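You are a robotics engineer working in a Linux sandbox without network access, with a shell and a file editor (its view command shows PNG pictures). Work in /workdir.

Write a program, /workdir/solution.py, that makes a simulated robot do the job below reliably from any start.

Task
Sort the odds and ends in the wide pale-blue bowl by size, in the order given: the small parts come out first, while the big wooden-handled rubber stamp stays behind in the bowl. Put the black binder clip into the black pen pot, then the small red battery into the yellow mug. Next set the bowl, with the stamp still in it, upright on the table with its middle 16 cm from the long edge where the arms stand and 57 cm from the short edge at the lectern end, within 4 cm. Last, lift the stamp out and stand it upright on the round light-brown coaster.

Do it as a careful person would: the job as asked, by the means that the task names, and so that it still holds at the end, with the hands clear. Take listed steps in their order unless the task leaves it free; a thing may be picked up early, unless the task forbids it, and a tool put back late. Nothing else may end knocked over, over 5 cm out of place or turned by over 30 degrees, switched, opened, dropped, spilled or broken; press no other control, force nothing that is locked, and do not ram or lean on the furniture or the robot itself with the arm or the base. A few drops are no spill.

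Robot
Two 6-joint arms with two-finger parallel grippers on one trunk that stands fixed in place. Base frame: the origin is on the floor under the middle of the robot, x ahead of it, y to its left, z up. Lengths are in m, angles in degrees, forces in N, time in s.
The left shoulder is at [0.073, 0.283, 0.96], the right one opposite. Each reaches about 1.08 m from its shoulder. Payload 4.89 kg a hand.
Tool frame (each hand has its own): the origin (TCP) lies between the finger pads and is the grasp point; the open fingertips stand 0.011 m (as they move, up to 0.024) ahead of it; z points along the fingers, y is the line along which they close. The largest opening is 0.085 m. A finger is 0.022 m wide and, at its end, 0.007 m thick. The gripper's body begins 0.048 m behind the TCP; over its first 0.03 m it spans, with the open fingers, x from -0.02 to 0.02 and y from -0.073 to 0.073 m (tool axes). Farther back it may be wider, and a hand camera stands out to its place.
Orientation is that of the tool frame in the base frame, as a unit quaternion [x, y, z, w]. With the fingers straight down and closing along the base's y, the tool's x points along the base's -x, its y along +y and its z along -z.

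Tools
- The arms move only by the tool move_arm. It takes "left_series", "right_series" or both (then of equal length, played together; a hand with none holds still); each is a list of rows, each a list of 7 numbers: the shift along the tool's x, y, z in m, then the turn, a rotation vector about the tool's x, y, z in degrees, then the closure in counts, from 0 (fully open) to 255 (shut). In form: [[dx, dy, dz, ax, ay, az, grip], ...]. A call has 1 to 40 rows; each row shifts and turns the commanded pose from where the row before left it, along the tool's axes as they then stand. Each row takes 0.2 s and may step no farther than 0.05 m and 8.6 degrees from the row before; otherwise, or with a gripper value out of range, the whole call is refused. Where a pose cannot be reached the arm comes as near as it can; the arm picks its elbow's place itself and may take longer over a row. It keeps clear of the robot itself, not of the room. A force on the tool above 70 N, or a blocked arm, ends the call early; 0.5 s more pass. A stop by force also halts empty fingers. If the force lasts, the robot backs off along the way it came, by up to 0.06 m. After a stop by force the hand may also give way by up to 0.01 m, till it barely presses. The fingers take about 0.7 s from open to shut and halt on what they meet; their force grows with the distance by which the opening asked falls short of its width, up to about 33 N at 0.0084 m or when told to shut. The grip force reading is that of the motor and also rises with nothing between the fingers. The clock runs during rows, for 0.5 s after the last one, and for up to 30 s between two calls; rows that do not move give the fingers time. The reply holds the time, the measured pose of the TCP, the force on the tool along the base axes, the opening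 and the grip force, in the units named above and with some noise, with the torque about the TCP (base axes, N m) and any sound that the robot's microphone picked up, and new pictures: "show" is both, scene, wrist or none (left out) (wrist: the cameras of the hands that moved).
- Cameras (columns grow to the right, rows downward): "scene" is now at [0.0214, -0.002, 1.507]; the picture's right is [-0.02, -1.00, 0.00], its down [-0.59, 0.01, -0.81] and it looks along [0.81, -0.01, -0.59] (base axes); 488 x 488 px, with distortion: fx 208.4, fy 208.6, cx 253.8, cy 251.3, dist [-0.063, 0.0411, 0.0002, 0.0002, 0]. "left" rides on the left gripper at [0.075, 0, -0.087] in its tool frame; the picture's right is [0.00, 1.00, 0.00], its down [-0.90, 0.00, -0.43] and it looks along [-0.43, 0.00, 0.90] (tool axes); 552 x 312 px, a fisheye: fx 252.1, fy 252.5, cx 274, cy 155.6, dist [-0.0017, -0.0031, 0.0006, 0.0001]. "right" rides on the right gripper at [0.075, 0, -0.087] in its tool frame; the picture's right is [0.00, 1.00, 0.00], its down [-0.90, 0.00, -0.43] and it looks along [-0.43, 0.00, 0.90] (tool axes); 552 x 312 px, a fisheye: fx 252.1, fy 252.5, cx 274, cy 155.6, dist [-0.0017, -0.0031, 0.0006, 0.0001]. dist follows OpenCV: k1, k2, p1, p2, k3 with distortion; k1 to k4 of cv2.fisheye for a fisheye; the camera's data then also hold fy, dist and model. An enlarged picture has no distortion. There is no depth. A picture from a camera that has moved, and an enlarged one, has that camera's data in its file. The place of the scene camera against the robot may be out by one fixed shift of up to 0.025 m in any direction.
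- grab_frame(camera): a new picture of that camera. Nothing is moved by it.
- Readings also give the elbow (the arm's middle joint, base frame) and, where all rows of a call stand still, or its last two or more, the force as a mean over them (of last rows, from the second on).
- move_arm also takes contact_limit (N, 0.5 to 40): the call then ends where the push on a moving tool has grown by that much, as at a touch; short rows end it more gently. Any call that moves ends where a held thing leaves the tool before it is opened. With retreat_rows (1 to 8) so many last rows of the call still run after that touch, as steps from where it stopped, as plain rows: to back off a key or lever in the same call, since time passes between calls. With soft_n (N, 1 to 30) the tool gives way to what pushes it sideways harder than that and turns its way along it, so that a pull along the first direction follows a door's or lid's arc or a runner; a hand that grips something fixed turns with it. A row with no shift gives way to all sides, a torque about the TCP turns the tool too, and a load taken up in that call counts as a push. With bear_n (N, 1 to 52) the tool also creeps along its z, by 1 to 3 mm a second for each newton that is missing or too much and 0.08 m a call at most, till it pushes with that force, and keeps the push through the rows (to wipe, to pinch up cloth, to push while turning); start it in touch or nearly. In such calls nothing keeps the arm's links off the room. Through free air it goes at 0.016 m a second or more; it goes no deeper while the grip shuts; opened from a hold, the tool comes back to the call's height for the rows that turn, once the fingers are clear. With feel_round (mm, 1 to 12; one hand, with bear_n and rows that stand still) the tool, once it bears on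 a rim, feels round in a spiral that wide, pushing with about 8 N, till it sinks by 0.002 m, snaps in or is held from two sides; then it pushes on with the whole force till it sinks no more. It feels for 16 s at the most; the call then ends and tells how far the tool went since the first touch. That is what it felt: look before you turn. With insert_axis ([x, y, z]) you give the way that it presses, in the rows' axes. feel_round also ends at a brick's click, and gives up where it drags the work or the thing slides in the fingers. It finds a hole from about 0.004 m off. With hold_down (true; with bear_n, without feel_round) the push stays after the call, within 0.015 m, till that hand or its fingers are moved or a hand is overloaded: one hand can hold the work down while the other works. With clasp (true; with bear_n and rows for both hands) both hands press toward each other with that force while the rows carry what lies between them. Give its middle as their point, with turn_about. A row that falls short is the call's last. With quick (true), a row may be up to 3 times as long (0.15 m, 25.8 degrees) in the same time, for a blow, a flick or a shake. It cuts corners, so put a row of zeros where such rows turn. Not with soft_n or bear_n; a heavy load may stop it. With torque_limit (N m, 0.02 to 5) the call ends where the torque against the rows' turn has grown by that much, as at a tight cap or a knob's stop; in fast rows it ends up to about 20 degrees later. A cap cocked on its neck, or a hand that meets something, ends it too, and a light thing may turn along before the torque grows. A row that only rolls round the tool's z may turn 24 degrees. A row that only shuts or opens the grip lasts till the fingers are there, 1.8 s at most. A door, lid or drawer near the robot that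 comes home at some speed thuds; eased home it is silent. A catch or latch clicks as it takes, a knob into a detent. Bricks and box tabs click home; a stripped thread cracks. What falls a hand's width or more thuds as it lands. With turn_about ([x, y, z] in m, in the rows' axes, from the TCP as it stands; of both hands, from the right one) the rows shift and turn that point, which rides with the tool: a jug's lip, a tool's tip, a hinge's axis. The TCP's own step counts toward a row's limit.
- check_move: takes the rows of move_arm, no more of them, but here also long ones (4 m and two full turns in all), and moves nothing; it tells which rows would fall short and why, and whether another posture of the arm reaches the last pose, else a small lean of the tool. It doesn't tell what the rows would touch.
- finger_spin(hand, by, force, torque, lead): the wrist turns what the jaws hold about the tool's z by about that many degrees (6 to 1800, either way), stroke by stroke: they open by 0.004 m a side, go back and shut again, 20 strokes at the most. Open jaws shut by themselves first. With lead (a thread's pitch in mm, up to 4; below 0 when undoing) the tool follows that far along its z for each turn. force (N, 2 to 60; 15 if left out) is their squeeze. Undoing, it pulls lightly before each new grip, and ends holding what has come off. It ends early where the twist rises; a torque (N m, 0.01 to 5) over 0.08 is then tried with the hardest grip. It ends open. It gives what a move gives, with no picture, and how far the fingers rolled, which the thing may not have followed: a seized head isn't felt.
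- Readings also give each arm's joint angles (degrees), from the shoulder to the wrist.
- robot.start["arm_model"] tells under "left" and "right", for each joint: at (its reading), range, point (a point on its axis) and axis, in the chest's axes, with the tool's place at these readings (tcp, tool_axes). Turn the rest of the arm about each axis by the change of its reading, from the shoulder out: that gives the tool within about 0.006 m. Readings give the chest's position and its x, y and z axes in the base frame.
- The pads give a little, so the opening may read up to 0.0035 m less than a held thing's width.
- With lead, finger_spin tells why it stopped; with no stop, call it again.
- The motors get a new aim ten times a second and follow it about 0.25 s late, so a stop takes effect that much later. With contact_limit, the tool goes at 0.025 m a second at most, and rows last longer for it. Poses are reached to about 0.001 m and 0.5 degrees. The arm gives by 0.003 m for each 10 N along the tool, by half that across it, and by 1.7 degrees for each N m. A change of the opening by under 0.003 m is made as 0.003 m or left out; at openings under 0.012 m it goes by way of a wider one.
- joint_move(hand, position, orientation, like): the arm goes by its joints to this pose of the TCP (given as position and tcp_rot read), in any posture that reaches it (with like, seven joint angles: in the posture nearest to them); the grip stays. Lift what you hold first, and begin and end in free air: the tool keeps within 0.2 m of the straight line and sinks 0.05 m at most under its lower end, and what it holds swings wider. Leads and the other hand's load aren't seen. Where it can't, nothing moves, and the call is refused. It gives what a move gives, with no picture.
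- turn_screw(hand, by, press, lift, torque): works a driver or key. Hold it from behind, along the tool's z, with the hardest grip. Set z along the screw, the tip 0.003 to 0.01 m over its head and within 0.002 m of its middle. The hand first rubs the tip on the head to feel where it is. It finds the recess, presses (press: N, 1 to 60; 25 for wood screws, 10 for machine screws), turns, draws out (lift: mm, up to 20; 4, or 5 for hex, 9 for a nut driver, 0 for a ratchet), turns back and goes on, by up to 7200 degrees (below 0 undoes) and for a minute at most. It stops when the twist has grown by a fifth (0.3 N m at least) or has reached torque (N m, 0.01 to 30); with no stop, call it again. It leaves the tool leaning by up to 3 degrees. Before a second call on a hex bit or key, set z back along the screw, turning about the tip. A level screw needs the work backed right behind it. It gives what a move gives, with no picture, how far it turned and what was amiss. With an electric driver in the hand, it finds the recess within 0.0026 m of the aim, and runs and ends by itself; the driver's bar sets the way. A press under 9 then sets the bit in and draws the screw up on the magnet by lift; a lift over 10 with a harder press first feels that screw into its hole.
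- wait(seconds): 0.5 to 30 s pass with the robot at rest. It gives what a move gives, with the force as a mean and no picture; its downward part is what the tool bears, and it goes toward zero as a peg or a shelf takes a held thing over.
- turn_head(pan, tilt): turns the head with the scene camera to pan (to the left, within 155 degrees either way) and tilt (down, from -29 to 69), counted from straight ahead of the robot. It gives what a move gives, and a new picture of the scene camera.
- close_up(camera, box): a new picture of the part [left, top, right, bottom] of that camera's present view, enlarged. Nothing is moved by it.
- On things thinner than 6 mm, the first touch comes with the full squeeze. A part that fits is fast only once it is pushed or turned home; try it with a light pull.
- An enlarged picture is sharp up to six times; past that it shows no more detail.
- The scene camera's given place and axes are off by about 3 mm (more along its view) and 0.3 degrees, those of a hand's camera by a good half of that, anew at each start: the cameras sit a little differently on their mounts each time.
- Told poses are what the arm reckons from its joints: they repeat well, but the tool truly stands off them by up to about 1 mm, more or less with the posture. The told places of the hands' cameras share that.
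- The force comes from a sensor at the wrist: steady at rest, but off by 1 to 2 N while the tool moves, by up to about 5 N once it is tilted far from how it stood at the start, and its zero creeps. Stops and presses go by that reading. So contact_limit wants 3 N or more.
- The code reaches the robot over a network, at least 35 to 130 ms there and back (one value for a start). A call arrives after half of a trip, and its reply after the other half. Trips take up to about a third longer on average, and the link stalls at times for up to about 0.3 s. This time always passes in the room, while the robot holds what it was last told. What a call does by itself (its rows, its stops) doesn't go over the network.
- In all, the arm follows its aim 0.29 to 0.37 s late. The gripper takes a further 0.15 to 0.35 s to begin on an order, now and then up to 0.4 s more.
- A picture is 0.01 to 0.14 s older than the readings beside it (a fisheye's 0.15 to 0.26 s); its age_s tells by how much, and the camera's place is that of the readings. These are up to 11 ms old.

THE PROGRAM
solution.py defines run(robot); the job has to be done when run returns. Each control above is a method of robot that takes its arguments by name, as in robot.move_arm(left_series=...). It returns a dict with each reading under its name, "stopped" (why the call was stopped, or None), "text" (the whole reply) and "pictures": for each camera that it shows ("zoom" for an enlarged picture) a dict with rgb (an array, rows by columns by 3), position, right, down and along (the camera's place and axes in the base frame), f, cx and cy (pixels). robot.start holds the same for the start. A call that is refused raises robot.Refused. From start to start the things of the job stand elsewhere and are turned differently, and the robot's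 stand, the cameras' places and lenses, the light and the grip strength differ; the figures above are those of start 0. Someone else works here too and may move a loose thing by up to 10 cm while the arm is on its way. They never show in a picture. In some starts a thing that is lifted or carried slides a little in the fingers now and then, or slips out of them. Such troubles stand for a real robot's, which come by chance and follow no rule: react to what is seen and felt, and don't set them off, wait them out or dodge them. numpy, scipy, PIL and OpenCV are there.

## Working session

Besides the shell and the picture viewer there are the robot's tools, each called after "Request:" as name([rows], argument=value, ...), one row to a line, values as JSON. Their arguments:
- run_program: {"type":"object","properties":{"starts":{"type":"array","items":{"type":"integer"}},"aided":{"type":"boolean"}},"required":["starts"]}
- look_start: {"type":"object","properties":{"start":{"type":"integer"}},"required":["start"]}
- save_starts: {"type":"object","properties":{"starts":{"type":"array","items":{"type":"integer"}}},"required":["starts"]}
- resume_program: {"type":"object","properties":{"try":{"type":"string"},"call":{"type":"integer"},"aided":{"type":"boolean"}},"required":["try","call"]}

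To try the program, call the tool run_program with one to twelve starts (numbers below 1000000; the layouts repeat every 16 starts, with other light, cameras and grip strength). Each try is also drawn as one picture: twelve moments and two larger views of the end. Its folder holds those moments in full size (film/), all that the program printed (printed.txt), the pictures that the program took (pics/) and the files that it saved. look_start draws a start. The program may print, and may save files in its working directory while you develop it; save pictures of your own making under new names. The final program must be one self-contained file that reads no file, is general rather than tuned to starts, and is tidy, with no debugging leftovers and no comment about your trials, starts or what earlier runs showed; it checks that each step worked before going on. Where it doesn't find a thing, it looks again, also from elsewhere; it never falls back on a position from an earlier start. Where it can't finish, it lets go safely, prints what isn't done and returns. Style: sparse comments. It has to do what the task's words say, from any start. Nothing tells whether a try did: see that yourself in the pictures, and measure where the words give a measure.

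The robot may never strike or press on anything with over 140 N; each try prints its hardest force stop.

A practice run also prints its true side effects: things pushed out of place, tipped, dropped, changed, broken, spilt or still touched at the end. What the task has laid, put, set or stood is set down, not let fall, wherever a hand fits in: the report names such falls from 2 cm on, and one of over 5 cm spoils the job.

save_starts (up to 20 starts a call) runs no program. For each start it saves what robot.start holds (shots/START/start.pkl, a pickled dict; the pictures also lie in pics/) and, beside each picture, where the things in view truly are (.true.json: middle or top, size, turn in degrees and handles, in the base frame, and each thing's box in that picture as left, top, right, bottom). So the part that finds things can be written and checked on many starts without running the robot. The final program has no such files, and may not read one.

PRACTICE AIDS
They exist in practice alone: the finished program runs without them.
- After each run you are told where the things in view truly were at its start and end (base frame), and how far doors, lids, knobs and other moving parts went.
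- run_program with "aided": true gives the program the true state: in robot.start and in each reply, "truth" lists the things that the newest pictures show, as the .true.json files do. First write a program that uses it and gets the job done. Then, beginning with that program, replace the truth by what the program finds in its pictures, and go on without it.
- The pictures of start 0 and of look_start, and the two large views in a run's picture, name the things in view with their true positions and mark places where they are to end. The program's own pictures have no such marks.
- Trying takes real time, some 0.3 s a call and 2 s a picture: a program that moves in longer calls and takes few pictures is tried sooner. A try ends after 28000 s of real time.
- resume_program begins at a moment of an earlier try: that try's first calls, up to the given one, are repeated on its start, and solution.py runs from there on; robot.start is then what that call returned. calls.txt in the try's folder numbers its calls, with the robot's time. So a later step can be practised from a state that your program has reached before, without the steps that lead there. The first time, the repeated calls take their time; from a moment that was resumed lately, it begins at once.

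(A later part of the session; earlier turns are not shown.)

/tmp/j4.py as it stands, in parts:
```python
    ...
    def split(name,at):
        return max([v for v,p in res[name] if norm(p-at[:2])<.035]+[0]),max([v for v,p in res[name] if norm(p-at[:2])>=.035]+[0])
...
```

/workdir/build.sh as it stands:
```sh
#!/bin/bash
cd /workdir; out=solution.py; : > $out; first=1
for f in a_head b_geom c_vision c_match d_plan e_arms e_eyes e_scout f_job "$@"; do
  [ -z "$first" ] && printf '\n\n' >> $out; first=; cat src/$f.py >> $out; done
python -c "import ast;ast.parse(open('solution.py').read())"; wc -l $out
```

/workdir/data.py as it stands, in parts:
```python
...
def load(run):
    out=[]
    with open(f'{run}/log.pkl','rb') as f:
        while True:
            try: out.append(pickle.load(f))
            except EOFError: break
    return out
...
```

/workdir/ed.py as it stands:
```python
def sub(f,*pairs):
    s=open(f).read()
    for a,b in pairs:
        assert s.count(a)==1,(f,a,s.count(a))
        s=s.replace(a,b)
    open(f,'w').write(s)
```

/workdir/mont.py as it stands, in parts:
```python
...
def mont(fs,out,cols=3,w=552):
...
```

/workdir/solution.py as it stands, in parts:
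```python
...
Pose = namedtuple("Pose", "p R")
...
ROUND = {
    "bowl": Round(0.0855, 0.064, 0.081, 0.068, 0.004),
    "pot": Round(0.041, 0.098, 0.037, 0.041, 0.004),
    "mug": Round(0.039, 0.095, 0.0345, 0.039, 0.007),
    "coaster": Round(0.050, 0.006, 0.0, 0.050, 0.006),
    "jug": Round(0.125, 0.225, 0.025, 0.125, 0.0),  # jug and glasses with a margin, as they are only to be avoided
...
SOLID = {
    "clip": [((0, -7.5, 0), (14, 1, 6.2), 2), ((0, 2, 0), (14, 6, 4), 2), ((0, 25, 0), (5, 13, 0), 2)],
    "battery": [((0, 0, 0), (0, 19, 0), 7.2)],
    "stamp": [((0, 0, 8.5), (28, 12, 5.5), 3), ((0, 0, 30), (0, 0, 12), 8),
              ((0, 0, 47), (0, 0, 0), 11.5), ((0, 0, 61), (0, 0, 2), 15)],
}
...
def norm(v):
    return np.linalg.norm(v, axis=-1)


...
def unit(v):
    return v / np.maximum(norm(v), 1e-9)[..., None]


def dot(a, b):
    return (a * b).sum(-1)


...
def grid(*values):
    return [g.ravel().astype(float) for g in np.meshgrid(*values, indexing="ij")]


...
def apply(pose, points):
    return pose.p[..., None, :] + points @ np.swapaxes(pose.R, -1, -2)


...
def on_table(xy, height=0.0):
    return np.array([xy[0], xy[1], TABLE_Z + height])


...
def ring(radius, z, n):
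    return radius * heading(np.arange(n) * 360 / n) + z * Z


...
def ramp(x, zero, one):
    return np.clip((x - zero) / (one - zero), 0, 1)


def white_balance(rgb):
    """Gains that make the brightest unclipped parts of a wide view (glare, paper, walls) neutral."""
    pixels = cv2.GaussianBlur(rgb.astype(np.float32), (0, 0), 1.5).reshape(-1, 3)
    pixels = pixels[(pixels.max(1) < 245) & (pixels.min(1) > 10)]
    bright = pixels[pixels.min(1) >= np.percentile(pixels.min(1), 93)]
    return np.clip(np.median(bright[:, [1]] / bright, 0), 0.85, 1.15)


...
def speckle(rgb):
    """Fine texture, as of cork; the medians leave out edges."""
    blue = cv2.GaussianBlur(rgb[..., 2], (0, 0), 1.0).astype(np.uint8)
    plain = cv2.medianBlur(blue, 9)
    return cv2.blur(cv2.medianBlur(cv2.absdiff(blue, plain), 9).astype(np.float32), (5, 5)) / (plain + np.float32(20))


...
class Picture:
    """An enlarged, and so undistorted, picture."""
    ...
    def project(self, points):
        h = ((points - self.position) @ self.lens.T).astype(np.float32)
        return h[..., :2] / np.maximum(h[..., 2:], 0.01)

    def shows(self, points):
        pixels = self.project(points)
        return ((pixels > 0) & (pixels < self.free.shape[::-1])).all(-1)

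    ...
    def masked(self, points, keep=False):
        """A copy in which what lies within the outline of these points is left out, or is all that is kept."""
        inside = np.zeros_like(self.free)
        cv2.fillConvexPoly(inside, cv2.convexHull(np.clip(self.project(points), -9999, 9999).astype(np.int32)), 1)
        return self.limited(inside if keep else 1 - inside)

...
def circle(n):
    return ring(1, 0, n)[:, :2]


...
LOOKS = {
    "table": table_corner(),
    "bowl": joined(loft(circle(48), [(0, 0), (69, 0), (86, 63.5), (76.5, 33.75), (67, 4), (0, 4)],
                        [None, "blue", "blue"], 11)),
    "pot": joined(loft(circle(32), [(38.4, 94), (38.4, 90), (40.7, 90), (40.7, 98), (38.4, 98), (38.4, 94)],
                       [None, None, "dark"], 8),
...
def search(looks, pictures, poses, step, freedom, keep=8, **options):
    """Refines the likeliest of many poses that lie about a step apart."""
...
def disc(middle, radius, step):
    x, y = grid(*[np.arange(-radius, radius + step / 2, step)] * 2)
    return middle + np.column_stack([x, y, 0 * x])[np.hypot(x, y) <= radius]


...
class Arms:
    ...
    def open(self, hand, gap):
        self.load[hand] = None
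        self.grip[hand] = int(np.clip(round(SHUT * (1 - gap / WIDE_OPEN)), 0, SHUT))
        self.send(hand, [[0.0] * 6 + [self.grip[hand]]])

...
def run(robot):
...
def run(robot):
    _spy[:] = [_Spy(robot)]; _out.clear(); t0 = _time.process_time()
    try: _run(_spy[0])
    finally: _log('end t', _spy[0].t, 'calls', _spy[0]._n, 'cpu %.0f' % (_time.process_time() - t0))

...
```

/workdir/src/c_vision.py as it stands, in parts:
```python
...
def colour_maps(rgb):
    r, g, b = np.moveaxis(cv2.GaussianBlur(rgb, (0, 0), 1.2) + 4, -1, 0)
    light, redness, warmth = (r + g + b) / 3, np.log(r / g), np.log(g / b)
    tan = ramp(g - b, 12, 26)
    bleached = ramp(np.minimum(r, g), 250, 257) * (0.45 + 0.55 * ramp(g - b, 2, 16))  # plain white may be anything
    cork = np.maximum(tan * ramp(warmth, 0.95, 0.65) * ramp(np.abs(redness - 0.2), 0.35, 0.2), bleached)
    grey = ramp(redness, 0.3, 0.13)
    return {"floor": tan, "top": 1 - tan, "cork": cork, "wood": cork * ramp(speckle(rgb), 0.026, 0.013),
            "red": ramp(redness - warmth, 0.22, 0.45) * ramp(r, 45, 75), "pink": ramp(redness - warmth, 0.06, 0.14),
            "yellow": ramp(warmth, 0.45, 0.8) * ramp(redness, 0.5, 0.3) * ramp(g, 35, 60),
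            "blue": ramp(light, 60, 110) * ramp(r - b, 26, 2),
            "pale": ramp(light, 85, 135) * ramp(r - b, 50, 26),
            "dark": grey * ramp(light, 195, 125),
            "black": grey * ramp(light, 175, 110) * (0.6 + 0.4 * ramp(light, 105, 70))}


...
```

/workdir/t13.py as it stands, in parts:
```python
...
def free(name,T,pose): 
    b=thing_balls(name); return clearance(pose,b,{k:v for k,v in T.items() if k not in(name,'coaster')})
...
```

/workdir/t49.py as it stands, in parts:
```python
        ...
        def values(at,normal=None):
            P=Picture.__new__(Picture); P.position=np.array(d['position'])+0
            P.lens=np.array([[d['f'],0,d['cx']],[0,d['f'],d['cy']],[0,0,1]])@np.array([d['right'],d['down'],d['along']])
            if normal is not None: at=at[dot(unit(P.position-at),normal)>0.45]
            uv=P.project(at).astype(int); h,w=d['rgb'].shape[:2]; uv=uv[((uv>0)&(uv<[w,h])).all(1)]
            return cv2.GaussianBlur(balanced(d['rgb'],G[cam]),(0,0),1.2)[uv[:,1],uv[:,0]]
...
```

View /workdir/v/m.png

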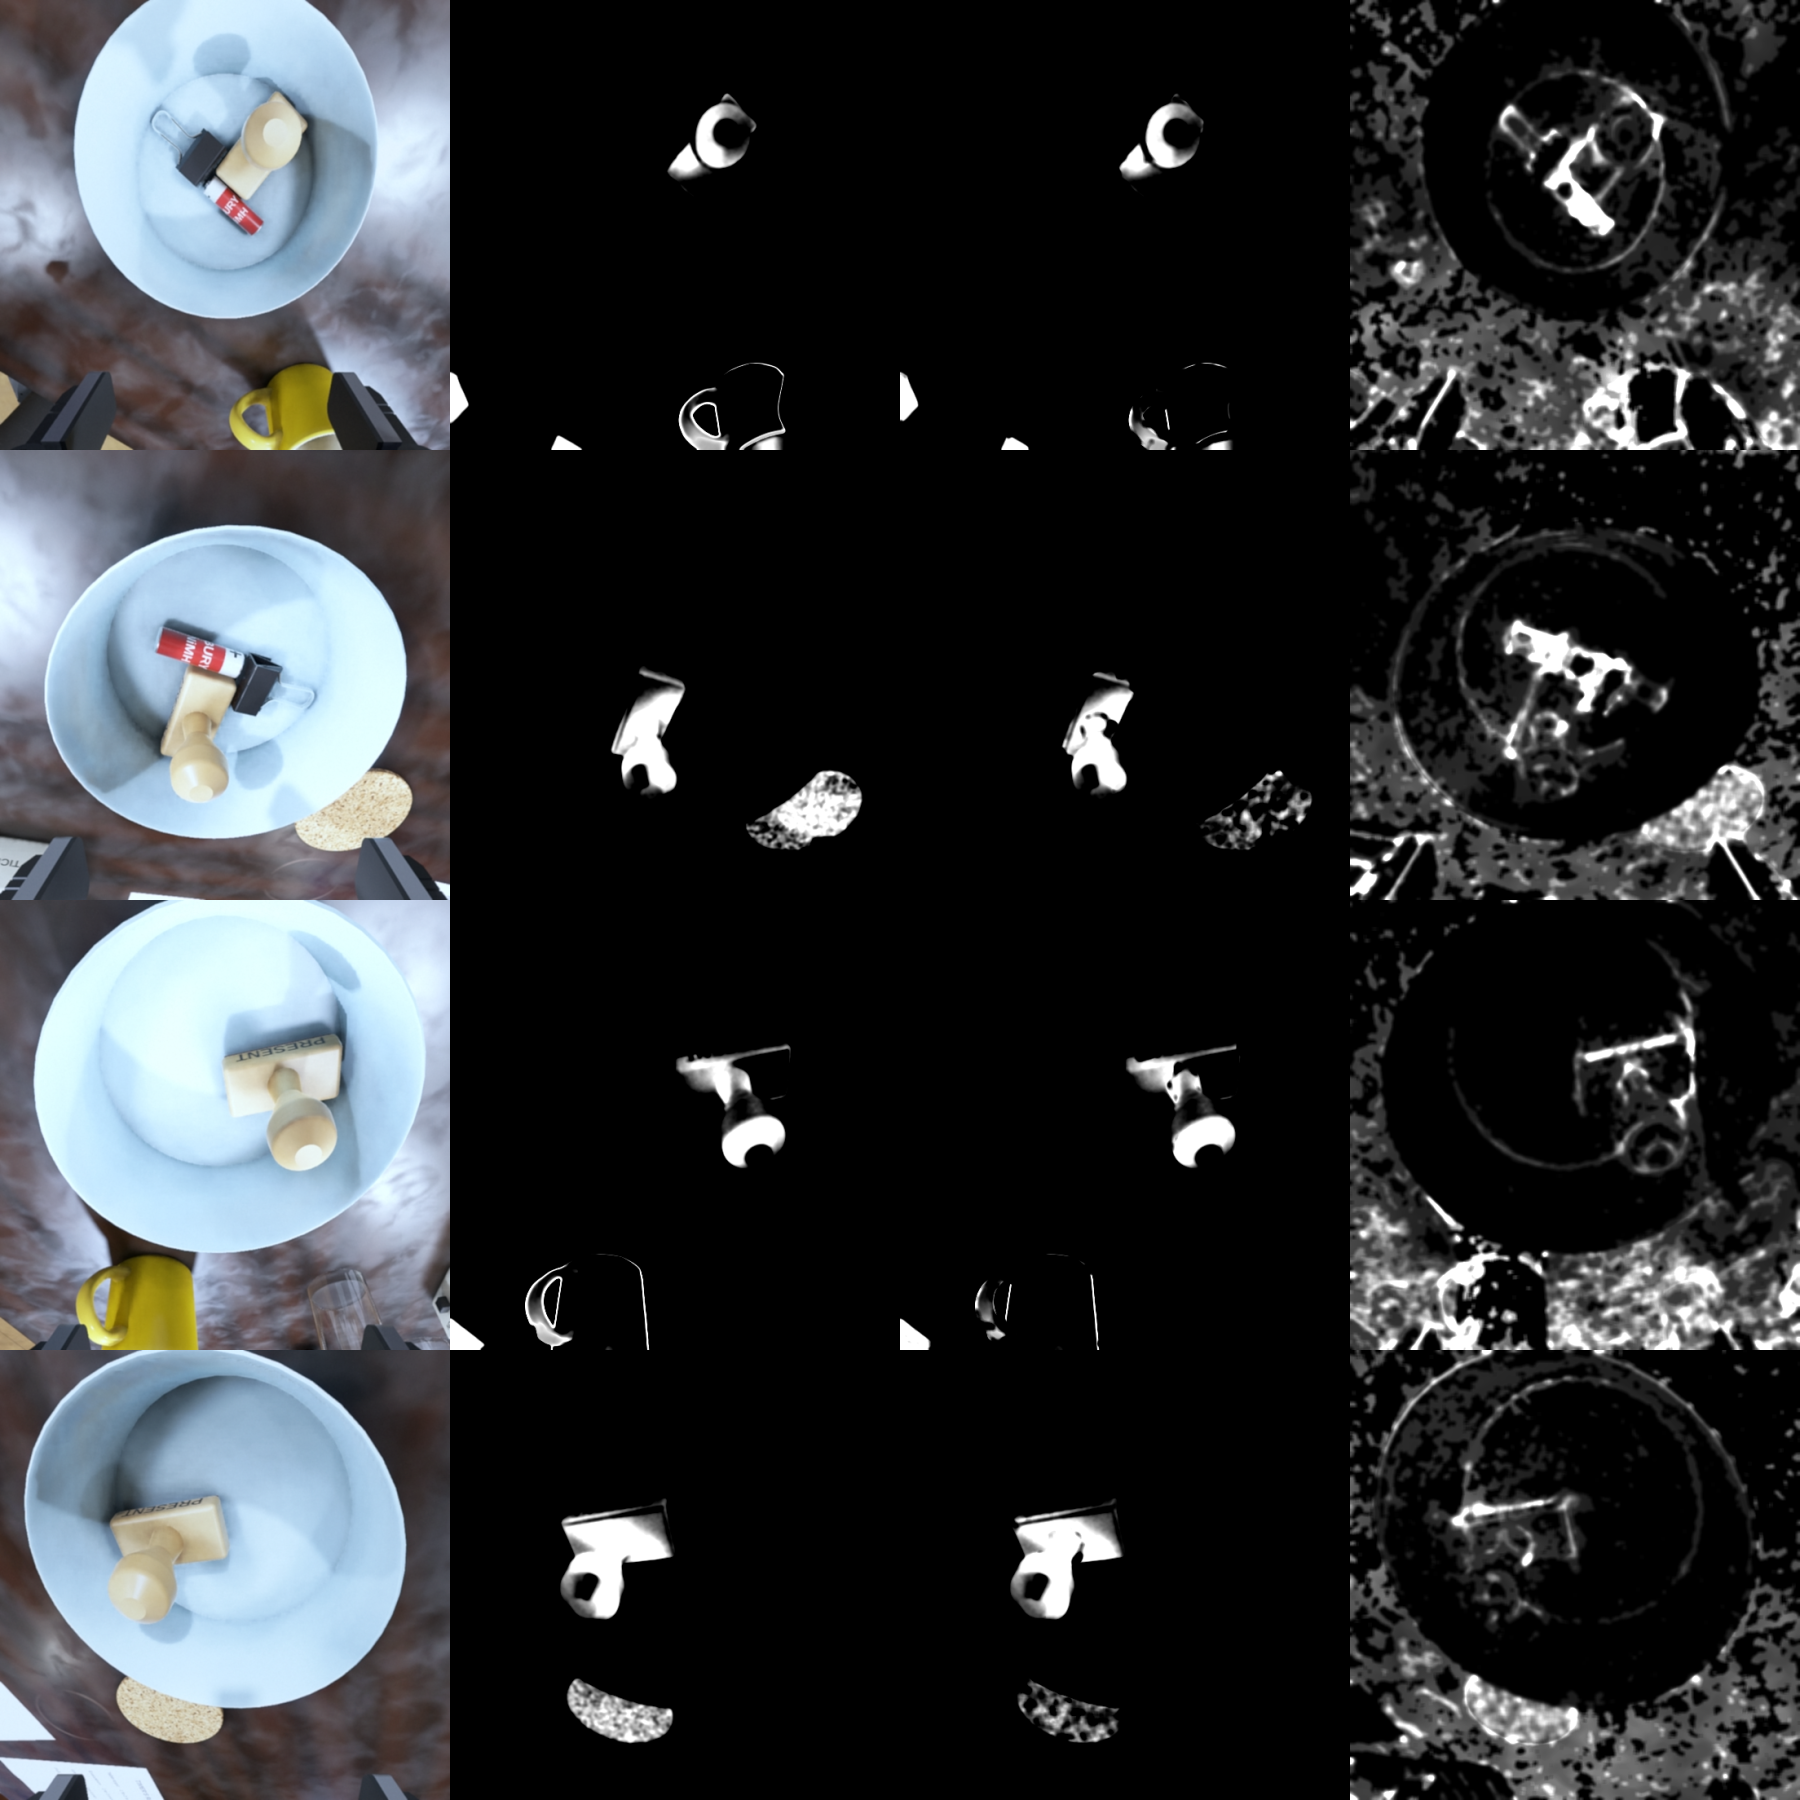

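```bash
cd /workdir && cat > t57.py <<'E'
import glob,pickle,sys,numpy as np,data,cv2
from multiprocessing import Pool
from solution import *
def job(run):
    L=data.load(run); G={c:white_balance(data.pic(L[0],c)['rgb']) for c in L[0]['pics']}; out=[]; rng=np.random.default_rng(0); count={}
    for i,r in enumerate(L[:-1]):
        if r['call']!='close_up' or r['kw']['camera']=='scene' or not r['truth']: continue
        cam=r['kw']['camera']; tag=r['tag'].split()
        key=(cam,*tag); count[key]=count.get(key,0)+1
        if count[key]>2: continue
        d=data.pic(r); P=Picture(d,G[cam]); rgb=cv2.GaussianBlur(P.rgb,(0,0),1.2)+4; sp=speckle(P.rgb)
        def px(pts):
            pts=pts[P.shows(pts)]; uv=P.project(pts).astype(int); return np.column_stack([rgb[uv[:,1],uv[:,0]],sp[uv[:,1],uv[:,0]]])
        b=L[i+1]['things'].get('stamp'); t=r['truth'].get('stamp')
        if b and t and tag and (tag[0]=='look_into_bowl' or tag[-1]=='stamp' and tag[0]=='look_at') and norm(apply(Pose(*b),np.array([[0,0,.0385]]))[0]-t['centre'])<0.006:
            pose=Pose(*b); pa=[p for p in LOOKS['stamp'].patches if p.colour=='wood'][0]; at=apply(pose,pa.at); n=pa.normal@pose.R.T
            v=dot(unit(P.position-at),n)>0.45; s=px(at[v])
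            if len(s)>30: out.append((run[5:],r['n'],cam,'stamp-'+tag[0],s))
        if tag and tag[0]=='find_round' and tag[-1]=='coaster' and 'coaster' in r['truth']:
            s=px(disc(on_table(np.array(r['truth']['coaster']['centre']),.006),.04,.005))
            if len(s)>100: out.append((run[5:],r['n'],cam,'coaster',s))
        if tag and tag[0] in('find_round','look_ahead','look_at'):
            m=P
            for k,t in r['truth'].items():
                if 'centre' in t and k in (*ROUND,*SOLID) and 'glass' not in k:
                    c=np.array(t['centre']); h=np.array(t['size'])/2; rr=np.hypot(*h[:2])*(0.75 if k in ROUND else 1)+.008
                    m=m.masked(np.vstack([on_table(c)+ring(rr,0,16),on_table(c)+ring(rr,c[2]-.75+h[2]+.005,16)]))
            top=np.array(r['truth']['table']['top']); x,y=grid(np.arange(-.32,.33,.01),np.arange(-.9,.95,.01)); pts=top+np.column_stack([x,y,0*x]); pts=pts[P.shows(pts)]; uv=P.project(pts).astype(int)
            pts=pts[(m.free[uv[:,1],uv[:,0]]>0)&(uv[:,1]<0.75*len(rgb))]
            if len(pts)>100: out.append((run[5:],r['n'],cam,'table',px(pts[rng.choice(len(pts),min(len(pts),600),replace=False)])))
    return out
if __name__=='__main__':
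    runs={r.split('start')[1]:r for r in sorted(glob.glob('runs/0[1234][0-9]_start*')) if glob.glob(r+'/log.pkl') and '030_' not in r and '041_' not in r and '042_' not in r and '043_' not in r and '035_' not in r}
    print(len(runs))
    with Pool(2) as pool: R=[x for o in pool.map(job,list(runs.values())) for x in o]
    pickle.dump(R,open('/tmp/px.pkl','wb')); print(len(R))
E
time PYTHONPATH=.:$PYTHONPATH python t57.py
```

```text
75
1265
real	1m39.067s
user	3m5.177s
sys	0m3.395s
```

```bash
cd /workdir && cat > t58.py <<'E'
import pickle,numpy as np,cv2
R=pickle.load(open('/tmp/px.pkl','rb'))
def hist(S,fx,fy,xr,yr):
    H=np.histogram2d(fy(S),fx(S),bins=200,range=[yr,xr])[0][::-1]; return np.log1p(H)/np.log1p(H).max()
S={k:np.vstack([r[4] for r in R if r[3].startswith(k)]) for k in('stamp','coaster','table')}
light=lambda s:s[:,:3].mean(1); gb=lambda s:s[:,1]-s[:,2]; rb=lambda s:s[:,0]-s[:,2]; rg=lambda s:s[:,0]-s[:,1]
ims=[]
for name,fx,fy,xr,yr in(('x light y g-b',light,gb,(0,260),(-30,100)),('x light y r-b',light,rb,(0,260),(-30,130)),('x r-g y g-b',rg,gb,(-30,100),(-30,100))):
    im=np.dstack([hist(S['coaster'],fx,fy,xr,yr)*0,hist(S['stamp'],fx,fy,xr,yr),hist(S['table'],fx,fy,xr,yr)]); im=cv2.resize((im*255).astype(np.uint8),(600,600),interpolation=0)
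    for y in range(-20,130,20):
        v=int(600-(y-yr[0])/(yr[1]-yr[0])*600); cv2.line(im,(0,v),(600,v),(90,90,90),1); cv2.putText(im,str(y),(2,v),0,.4,(255,255,255))
    for x in range(0,260,40 if xr[1]>200 else 20):
        u=int((x-xr[0])/(xr[1]-xr[0])*600); cv2.line(im,(u,0),(u,600),(90,90,90),1); cv2.putText(im,str(x),(u,595),0,.4,(255,255,255))
    cv2.putText(im,name,(200,14),0,.5,(255,255,255)); ims.append(im)
cv2.imwrite('v/m.png',np.hstack(ims))
E
python t58.py
```

```text
(no output)
```

View /workdir/v/m.png

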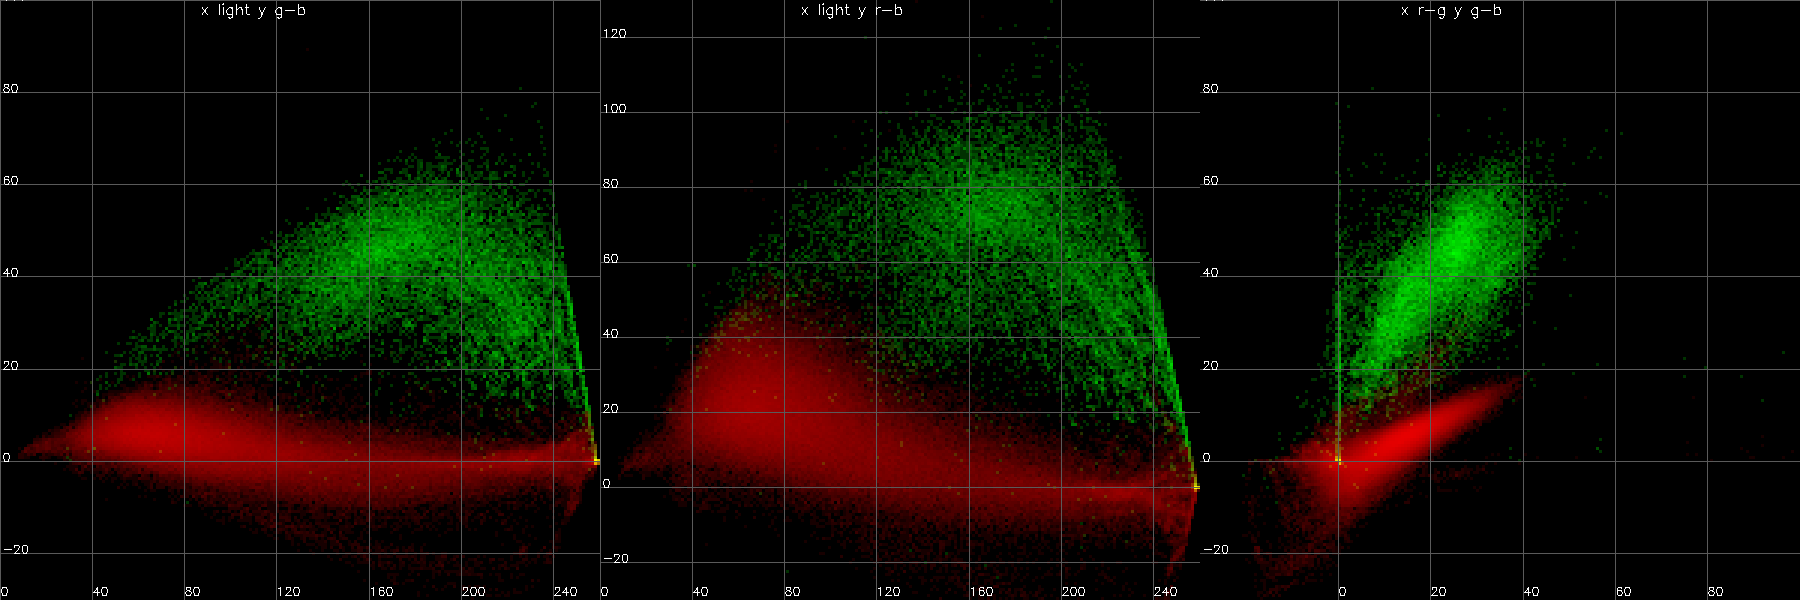

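```bash
cd /workdir && cat > t59.py <<'E'
import pickle,numpy as np
from solution import ramp
R=pickle.load(open('/tmp/px.pkl','rb'))
def maps(s,kind):
    r,g,b,sp=s.T; light=(r+g+b)/3; redness=np.log(r/g); warmth=np.log(g/b)
    tan={'old':ramp(g-b,12,26),'line':ramp(g-b-0.4*(r-g),5,14),'line2':ramp(g-b-0.3*(r-g),6,15),'line3':ramp(g-b-0.25*(r-g),7,17),
         'light':ramp(g-b+6*ramp(light,90,150),12,24),'light2':ramp(g-b+7*ramp(light,90,150),13,24),'rb':np.maximum(ramp(g-b,12,26),ramp(r-b,14,30)*ramp(g-b,5,12)*ramp(light,120,170))}[kind]
    bleached = ramp(np.minimum(r, g), 250, 257) * (0.45 + 0.55 * ramp(g - b, 2, 16))
    cork = np.maximum(tan * ramp(warmth, 0.95, 0.65) * ramp(np.abs(redness - 0.2), 0.35, 0.2), bleached)
    return cork, cork*ramp(sp,0.026,0.013),tan
for kind in('old','line','line2','line3','light','light2','rb'):
    q=lambda k,i:np.array([maps(r[4],kind)[i].mean() for r in R if r[3].startswith(k)])
    print(kind.ljust(7),'stamp',np.percentile(q('stamp',1),[0,1,3,10,50]).round(2),'coaster',np.percentile(q('coaster',0),[0,3,10,50]).round(2),'table tan',np.percentile(q('table',2),[50,90,97,99,100]).round(3))
for kind in('old','line2'):
  print(kind)
  A=sorted((round(float(maps(r[4],kind)[1].mean()),2),*r[:4]) for r in R if r[3].startswith('stamp'))[:14]; print(*A,sep='\n')
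  A=sorted((round(float(maps(r[4],kind)[2].mean()),2),*r[:4]) for r in R if r[3].startswith('table'))[-6:]; print(*A,sep='\n')
E
PYTHONPATH=.:$PYTHONPATH python t59.py
```

```text
old     stamp [0.61 0.68 0.71 0.81 0.93] coaster [0.7  0.93 0.97 1.  ] table tan [0.    0.009 0.037 0.05  0.097]
line    stamp [0.61 0.73 0.81 0.88 0.95] coaster [0.84 0.96 0.98 1.  ] table tan [0.    0.01  0.057 0.121 0.243]
line2   stamp [0.62 0.73 0.83 0.88 0.95] coaster [0.84 0.97 0.98 1.  ] table tan [0.    0.009 0.057 0.113 0.239]
line3   stamp [0.61 0.73 0.8  0.87 0.95] coaster [0.83 0.95 0.98 1.  ] table tan [0.    0.008 0.052 0.091 0.202]
light   stamp [0.62 0.73 0.83 0.88 0.95] coaster [0.83 0.95 0.98 1.  ] table tan [0.    0.016 0.056 0.091 0.207]
light2  stamp [0.62 0.73 0.83 0.88 0.95] coaster [0.84 0.95 0.98 1.  ] table tan [0.    0.013 0.052 0.093 0.209]
rb      stamp [0.61 0.72 0.75 0.84 0.94] coaster [0.73 0.93 0.97 1.  ] table tan [0.    0.011 0.04  0.055 0.122]
old
(0.61, '015_start6', 163, 'left', 'stamp-look_at')
(0.62, '024_start8', 19, 'left', 'stamp-look_into_bowl')
(0.66, '023_start45', 62, 'left', 'stamp-look_into_bowl')
(0.69, '024_start8', 27, 'left', 'stamp-look_into_bowl')
(0.69, '031_start57', 104, 'left', 'stamp-look_at')
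(0.69, '032_start113', 61, 'left', 'stamp-look_into_bowl')
(0.7, '012_start25', 62, 'left', 'stamp-look_into_bowl')
(0.7, '028_start112', 18, 'left', 'stamp-look_into_bowl')
(0.71, '022_start4', 110, 'right', 'stamp-look_into_bowl')
(0.71, '044_start200', 131, 'left', 'stamp-look_at')
(0.72, '016_start11', 145, 'left', 'stamp-look_at')
(0.72, '040_start138', 20, 'left', 'stamp-look_into_bowl')
(0.72, '040_start208', 39, 'right', 'stamp-look_into_bowl')
(0.73, '016_start12', 143, 'left', 'stamp-look_at')
(0.05, '040_start243', 15, 'left', 'table')
(0.06, '025_start40', 187, 'left', 'table')
(0.07, '031_start52', 102, 'left', 'table')
(0.08, '040_start138', 114, 'left', 'table')
(0.09, '032_start49', 130, 'left', 'table')
(0.1, '023_start36', 101, 'left', 'table')
line2
(0.62, '015_start6', 163, 'left', 'stamp-look_at')
(0.72, '040_start138', 20, 'left', 'stamp-look_into_bowl')
(0.72, '044_start200', 131, 'left', 'stamp-look_at')
(0.74, '016_start11', 145, 'left', 'stamp-look_at')
(0.76, '040_start208', 39, 'right', 'stamp-look_into_bowl')
(0.77, '044_start205', 53, 'right', 'stamp-look_into_bowl')
(0.78, '024_start8', 19, 'left', 'stamp-look_into_bowl')
(0.82, '023_start45', 62, 'left', 'stamp-look_into_bowl')
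(0.83, '023_start45', 102, 'left', 'stamp-look_at')
(0.83, '031_start57', 104, 'left', 'stamp-look_at')
(0.83, '032_start118', 40, 'right', 'stamp-look_into_bowl')
(0.83, '040_start138', 63, 'left', 'stamp-look_into_bowl')
(0.84, '022_start14', 21, 'left', 'stamp-look_into_bowl')
(0.84, '044_start203', 153, 'left', 'stamp-look_at')
(0.12, '044_start200', 111, 'left', 'table')
(0.13, '032_start49', 130, 'left', 'table')
(0.16, '024_start0', 172, 'left', 'table')
(0.18, '012_start24', 106, 'left', 'table')
(0.2, '031_start52', 102, 'left', 'table')
(0.24, '023_start36', 101, 'left', 'table')
```

```bash
cd /workdir && PYTHONPATH=. python - <<'E'
import ed
ed.sub('src/c_vision.py',('''    tan = ramp(g - b, 12, 26)
''','''    tan = ramp(g - b - 0.3 * (r - g), 6, 15)
'''))
E
./build.sh && cat > t60.py <<'E'
import sys,numpy as np,data,cv2
from solution import *
import mont
ims=[]
for a in sys.argv[1:]:
    run,n=a.split(':'); L=data.load('runs/'+run); G={c:white_balance(data.pic(L[0],c)['rgb']) for c in L[0]['pics']}
    r=L[int(n)]; P=Picture(data.pic(r),G[r['kw']['camera']])
    g=lambda m:cv2.cvtColor((np.clip(m,0,1)*255).astype(np.uint8),cv2.COLOR_GRAY2BGR)
    ims+=[P.rgb[...,::-1].astype(np.uint8).copy(),g(P.colours['wood'])]
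mont.mont(ims,'v/m.png',4,400)
E
PYTHONPATH=.:$PYTHONPATH python t60.py 023_start36:101 031_start52:102 012_start24:106 024_start0:172 044_start201:16 044_start201:107 044_start201:234 044_start201:315; PYTHONPATH=.:$PYTHONPATH python t53.py runs/044_start201
```

```text
1752 solution.py
044_start201 18 left bowl ok 0.38 0.74 tilt 0 err [-3.  0.  0.] TRUE
044_start201 71 right bowl ok 0.37 0.94 tilt 0 err [-1. -3.  0.] TRUE
044_start201 84 right bowl ok 0.40 0.97 tilt 0 err [-2.  0.  0.] TRUE
044_start201 107 left bowl ok 0.41 0.70 tilt 0 err [-2.  1.  0.] TRUE
044_start201 115 left open NO 0.06 0.25 tilt 0 err [ 79. 167.   2.] 
044_start201 119 left bowl ok 0.37 0.86 tilt 0 err [-2.  0.  0.] TRUE
044_start201 134 left bowl ok 0.41 0.78 tilt 0 err [-2.  0.  0.] TRUE
044_start201 142 left open NO 0.09 0.22 tilt 90 err [119.  13. -21.] 
044_start201 146 left bowl ok 0.35 0.90 tilt 0 err [-2.  0.  0.] TRUE
044_start201 161 left bowl ok 0.41 0.90 tilt 0 err [-2.  1.  0.] TRUE
044_start201 167 left bowl ok 0.35 0.88 tilt 0 err [-1.  0.  0.] TRUE
044_start201 175 left open NO 0.11 0.23 tilt 105 err [178. -43. -12.] 
044_start201 179 left bowl ok 0.38 0.89 tilt 0 err [-2.  0.  0.] TRUE
044_start201 184 right bowl ok 0.31 0.92 tilt 0 err [-1. -0.  0.] TRUE
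044_start201 200 left bowl ok 0.38 0.77 tilt 105 err [-3.  0. -0.] TRUE
044_start201 208 left open NO 0.11 0.30 tilt 105 err [224. -26.  -4.] 
044_start201 212 left bowl ok 0.38 0.77 tilt 105 err [-2.  1. -0.] TRUE
044_start201 218 right bowl ok 0.46 0.91 tilt 105 err [-2. -0. -0.] TRUE
044_start201 240 left open NO 0.09 0.22 tilt 90 err [113. 166.  -3.] 
044_start201 244 left bowl NO 0.09 0.00 tilt 105 err [-71. 215.   4.] 
044_start201 249 right bowl NO 0.08 0.26 tilt 105 err [-104.  213.    4.] 
044_start201 259 right open ok 0.42 0.90 tilt 105 err [-2. -0. -0.] TRUE
044_start201 275 left open NO 0.09 0.32 tilt 105 err [116. 184.   6.] 
044_start201 279 left bowl NO 0.11 0.59 tilt 57 err [-184.  248.   50.] 
044_start201 285 right bowl NO 0.04 0.18 tilt 90 err [-105.  234.   -5.] 
044_start201 298 right open ok 0.41 0.93 tilt 105 err [-1. -0. -0.] TRUE
044_start201 321 left open NO 0.08 0.36 tilt 0 err [ 93. 178.   6.] 
044_start201 325 left bowl NO 0.11 0.54 tilt 58 err [-210.  237.   32.] 
044_start201 330 right bowl NO 0.03 0.20 tilt 105 err [-116.  240.  -10.] 
044_start201 343 right open ok 0.37 0.89 tilt 0 err [-1. -1.  0.] TRUE
044_start201 367 left open ok 0.35 0.84 tilt 0 err [-1.  1.  0.] TRUE
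```

View /workdir/v/m.png

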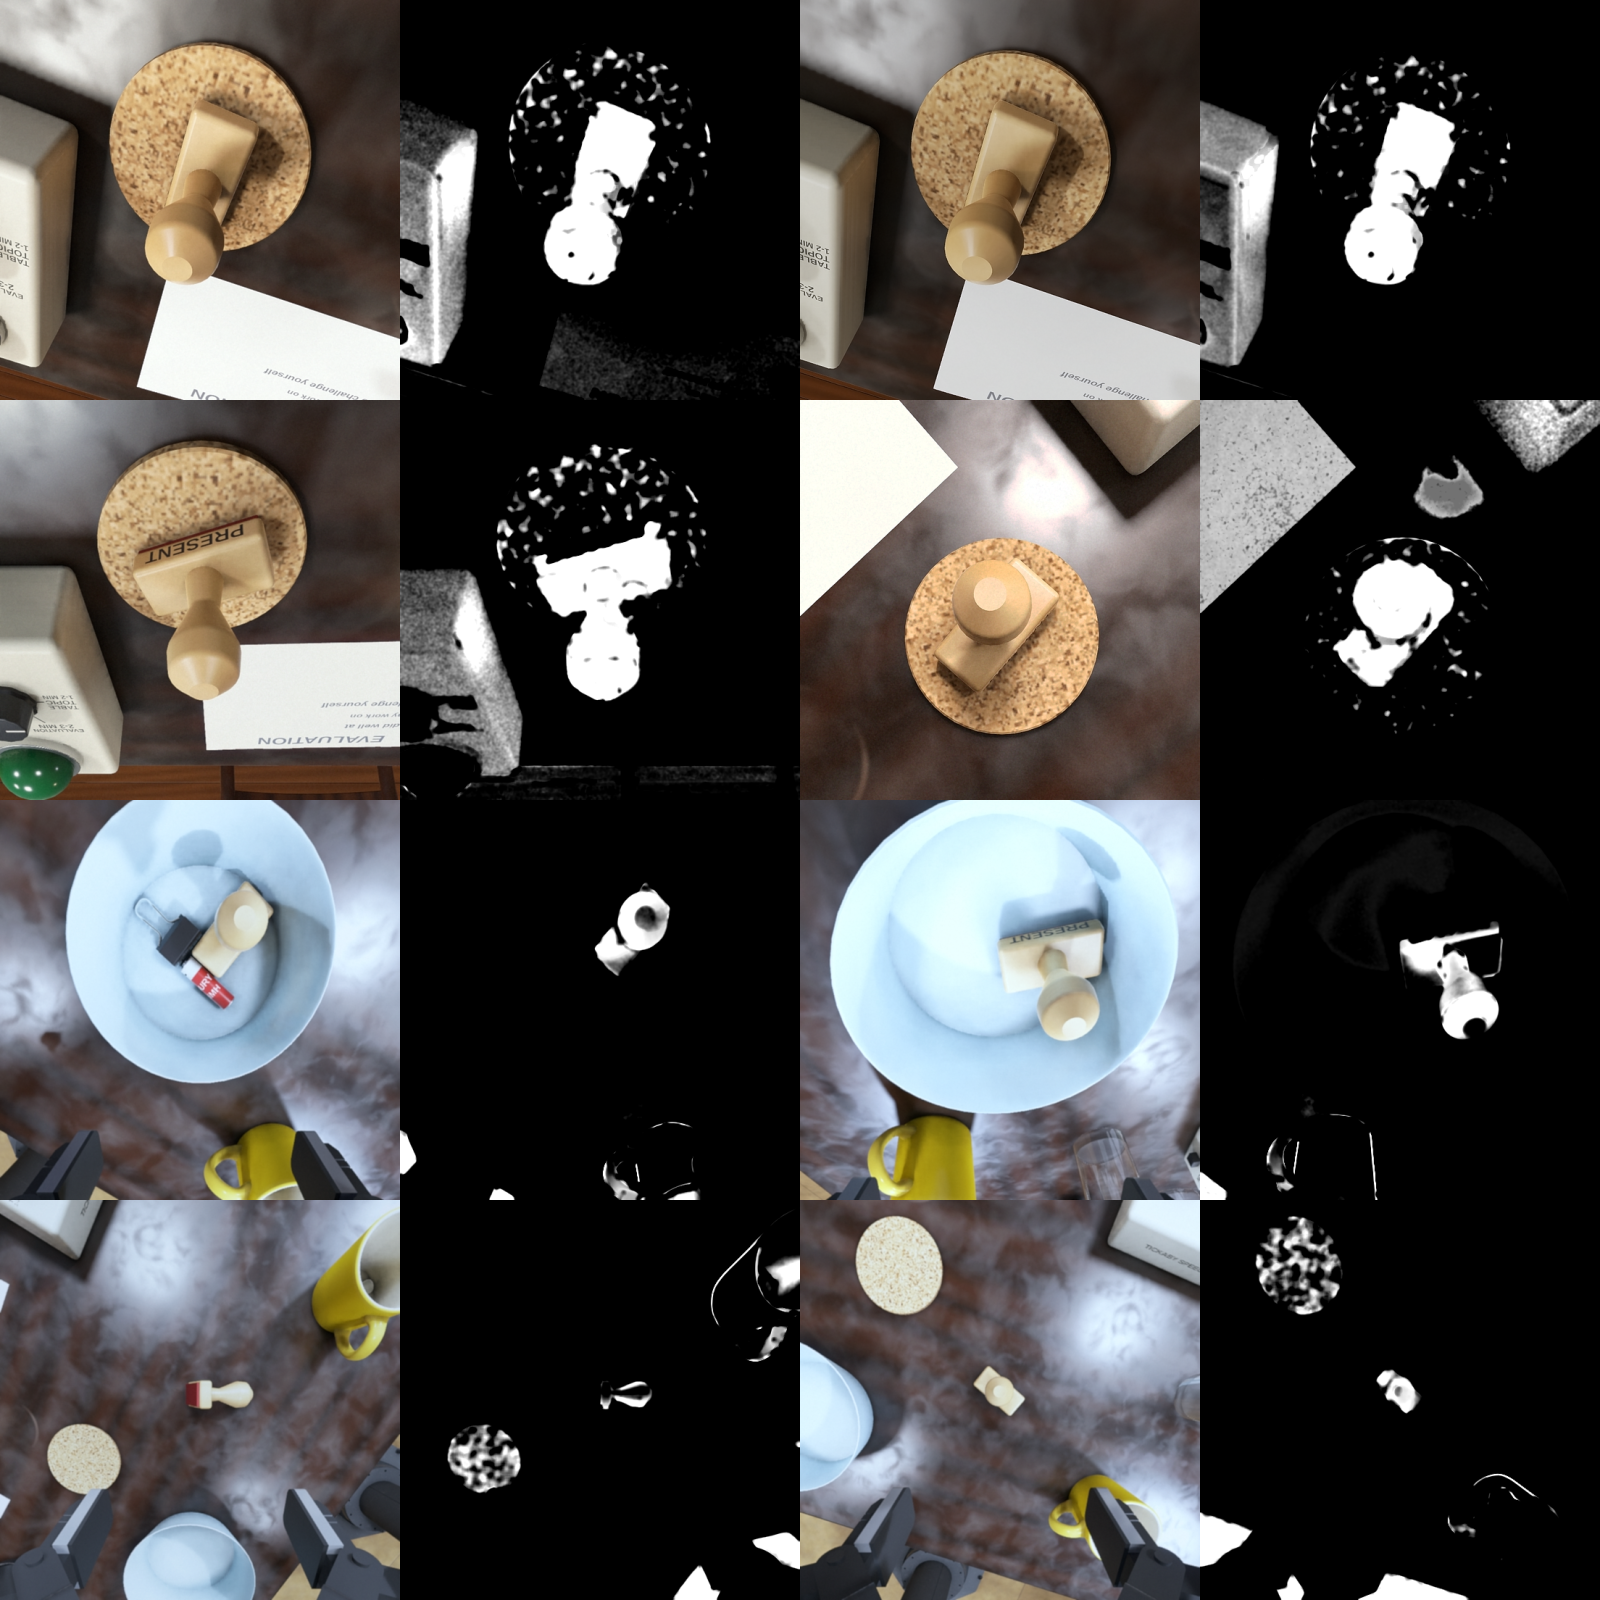

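```bash
cd /workdir && cat > t61.py <<'E'
import sys,numpy as np,data,cv2,pickle
from solution import *
def P_(a):
    run,n=a.split(':'); L=data.load('runs/'+run); G={c:white_balance(data.pic(L[0],c)['rgb']) for c in L[0]['pics']}
    r=L[int(n)]; return cv2.GaussianBlur(Picture(data.pic(r),G[r['kw']['camera']]).rgb,(0,0),1.2)+4
for a,pts in {'023_start36:101':[(20,200),(65,150),(55,250),(20,300)],'031_start52:102':[(20,200),(55,150),(55,250)],'012_start24:106':[(20,220),(70,220),(100,330)],'024_start0:172':[(330,30),(380,20),(50,60)],
 '044_start201:16':[(243,117),(262,125),(215,160),(240,140)],'044_start201:107':[(280,175),(215,175),(265,235),(260,205),(250,180)],'044_start201:234':[(235,193),(205,195),(220,193)],'044_start201:315':[(200,190),(210,205),(185,178)]}.items():
    im=P_(a); k=im.shape[1]/400; print(a,[(int(p.mean()),int(p[0]-p[1]),int(p[1]-p[2])) for p in (im[int(y*k),int(x*k)] for x,y in pts)])
E
PYTHONPATH=.:$PYTHONPATH python t61.py; grep -h "stamp ok\|stamp NO" runs/0[234]*/out.txt | awk '{print}' > /tmp/st.txt; python - <<'E'
import re,numpy as np,cv2
im=np.full((600,600,3),255,np.uint8)
for l in open('/tmp/st.txt'):
    m=re.search(r'stamp (ok|NO) +(-?[\d.]+) ([\d.]+) .* err \[(.*)\]',l)
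    if not m: continue
    e=np.linalg.norm(eval('['+m[4]+']')); o,c=float(m[2]),float(m[3])
    cv2.circle(im,(int(o*700+np.random.rand()*5)+30,570-int(c*540+np.random.rand()*4)),2,(0,160,0) if e<8 else (0,160,255) if e<40 else (0,0,255),-1)
for x in np.arange(0,.8,.1): cv2.line(im,(int(x*700)+30,0),(int(x*700)+30,600),(200,200,200)); cv2.putText(im,'%.1f'%x,(int(x*700)+30,595),0,.4,(0,0,0))
for y in np.arange(0,1.01,.1): cv2.line(im,(0,570-int(y*540)),(600,570-int(y*540)),(200,200,200)); cv2.putText(im,'%.1f'%y,(0,570-int(y*540)),0,.4,(0,0,0))
cv2.imwrite('v/m.png',im)
E
```

```text
023_start36:101 [(238, 1, 9), (84, 27, 26), (85, 18, 17), (227, 2, 12)]
031_start52:102 [(206, 1, 8), (83, 12, 15), (73, 15, 16)]
012_start24:106 [(132, 1, 10), (109, 19, 22), (149, 7, 15)]
024_start0:172 [(104, 22, 18), (152, 12, 16), (255, 0, 9)]
044_start201:16 [(226, -7, 5), (224, -6, 12), (220, -4, 12), (206, 2, 26)]
044_start201:107 [(216, 0, 4), (245, -10, 4), (236, -4, 11), (174, 13, 30), (200, -3, 15)]
044_start201:234 [(219, -8, -1), (217, -8, 2), (220, -9, -1)]
044_start201:315 [(225, -5, 10), (213, 0, 19), (207, 2, 18)]
```

View /workdir/v/m.png

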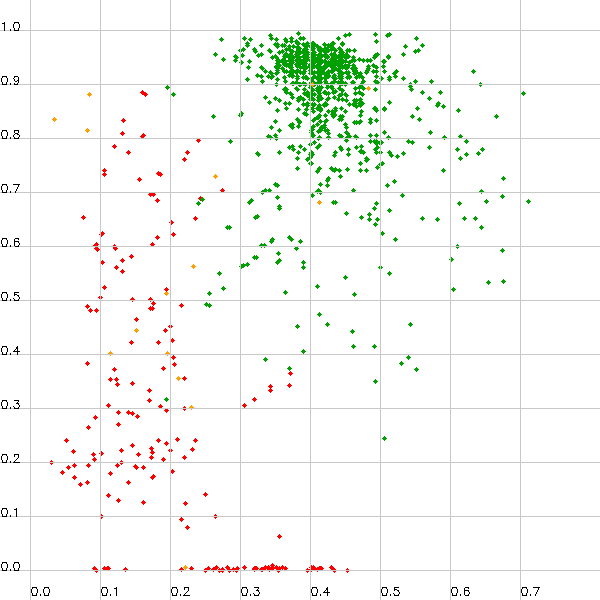

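```bash
cd /workdir && cat > t62.py <<'E'
import sys,numpy as np,data,cv2,pickle,mont
from solution import *
L=data.load('runs/044_start201'); ims=[]
for c in('left','right','scene'):
    rgb=data.pic(L[0],c)['rgb']; px=cv2.GaussianBlur(rgb.astype(np.float32),(0,0),1.5); ok=(px.max(2)<245)&(px.min(2)>10); m=ok&(px.min(2)>=np.percentile(px.min(2)[ok],93))
    im=rgb[...,::-1].copy(); ims.append(im.copy()); im[m]=(0,255,0); ims.append(im); print(c,white_balance(rgb),np.median(px[m],0))
for n in(234,315,259,298):
    rgb=data.pic(L[n])['rgb']; ims.append(rgb[...,::-1].copy()); print(n,L[n]['kw']['camera'],white_balance(rgb))
mont.mont(ims,'v/m.png',4,450)
E
PYTHONPATH=.:$PYTHONPATH python t62.py
```

```text
left [1.0690558 1.        1.0137813] [197.69098 213.8534  212.84752]
right [1.0045621 1.        0.9901217] [216.0814  218.12845 217.57587]
scene [1.0309256 1.        0.9760099] [221.30377 228.60266 237.45042]
234 left [1.15      1.        0.9308994]
315 left [1.0780772 1.        1.083437 ]
259 right [1.0120258 1.        0.9798327]
298 right [1.0106936  1.         0.97914356]
```

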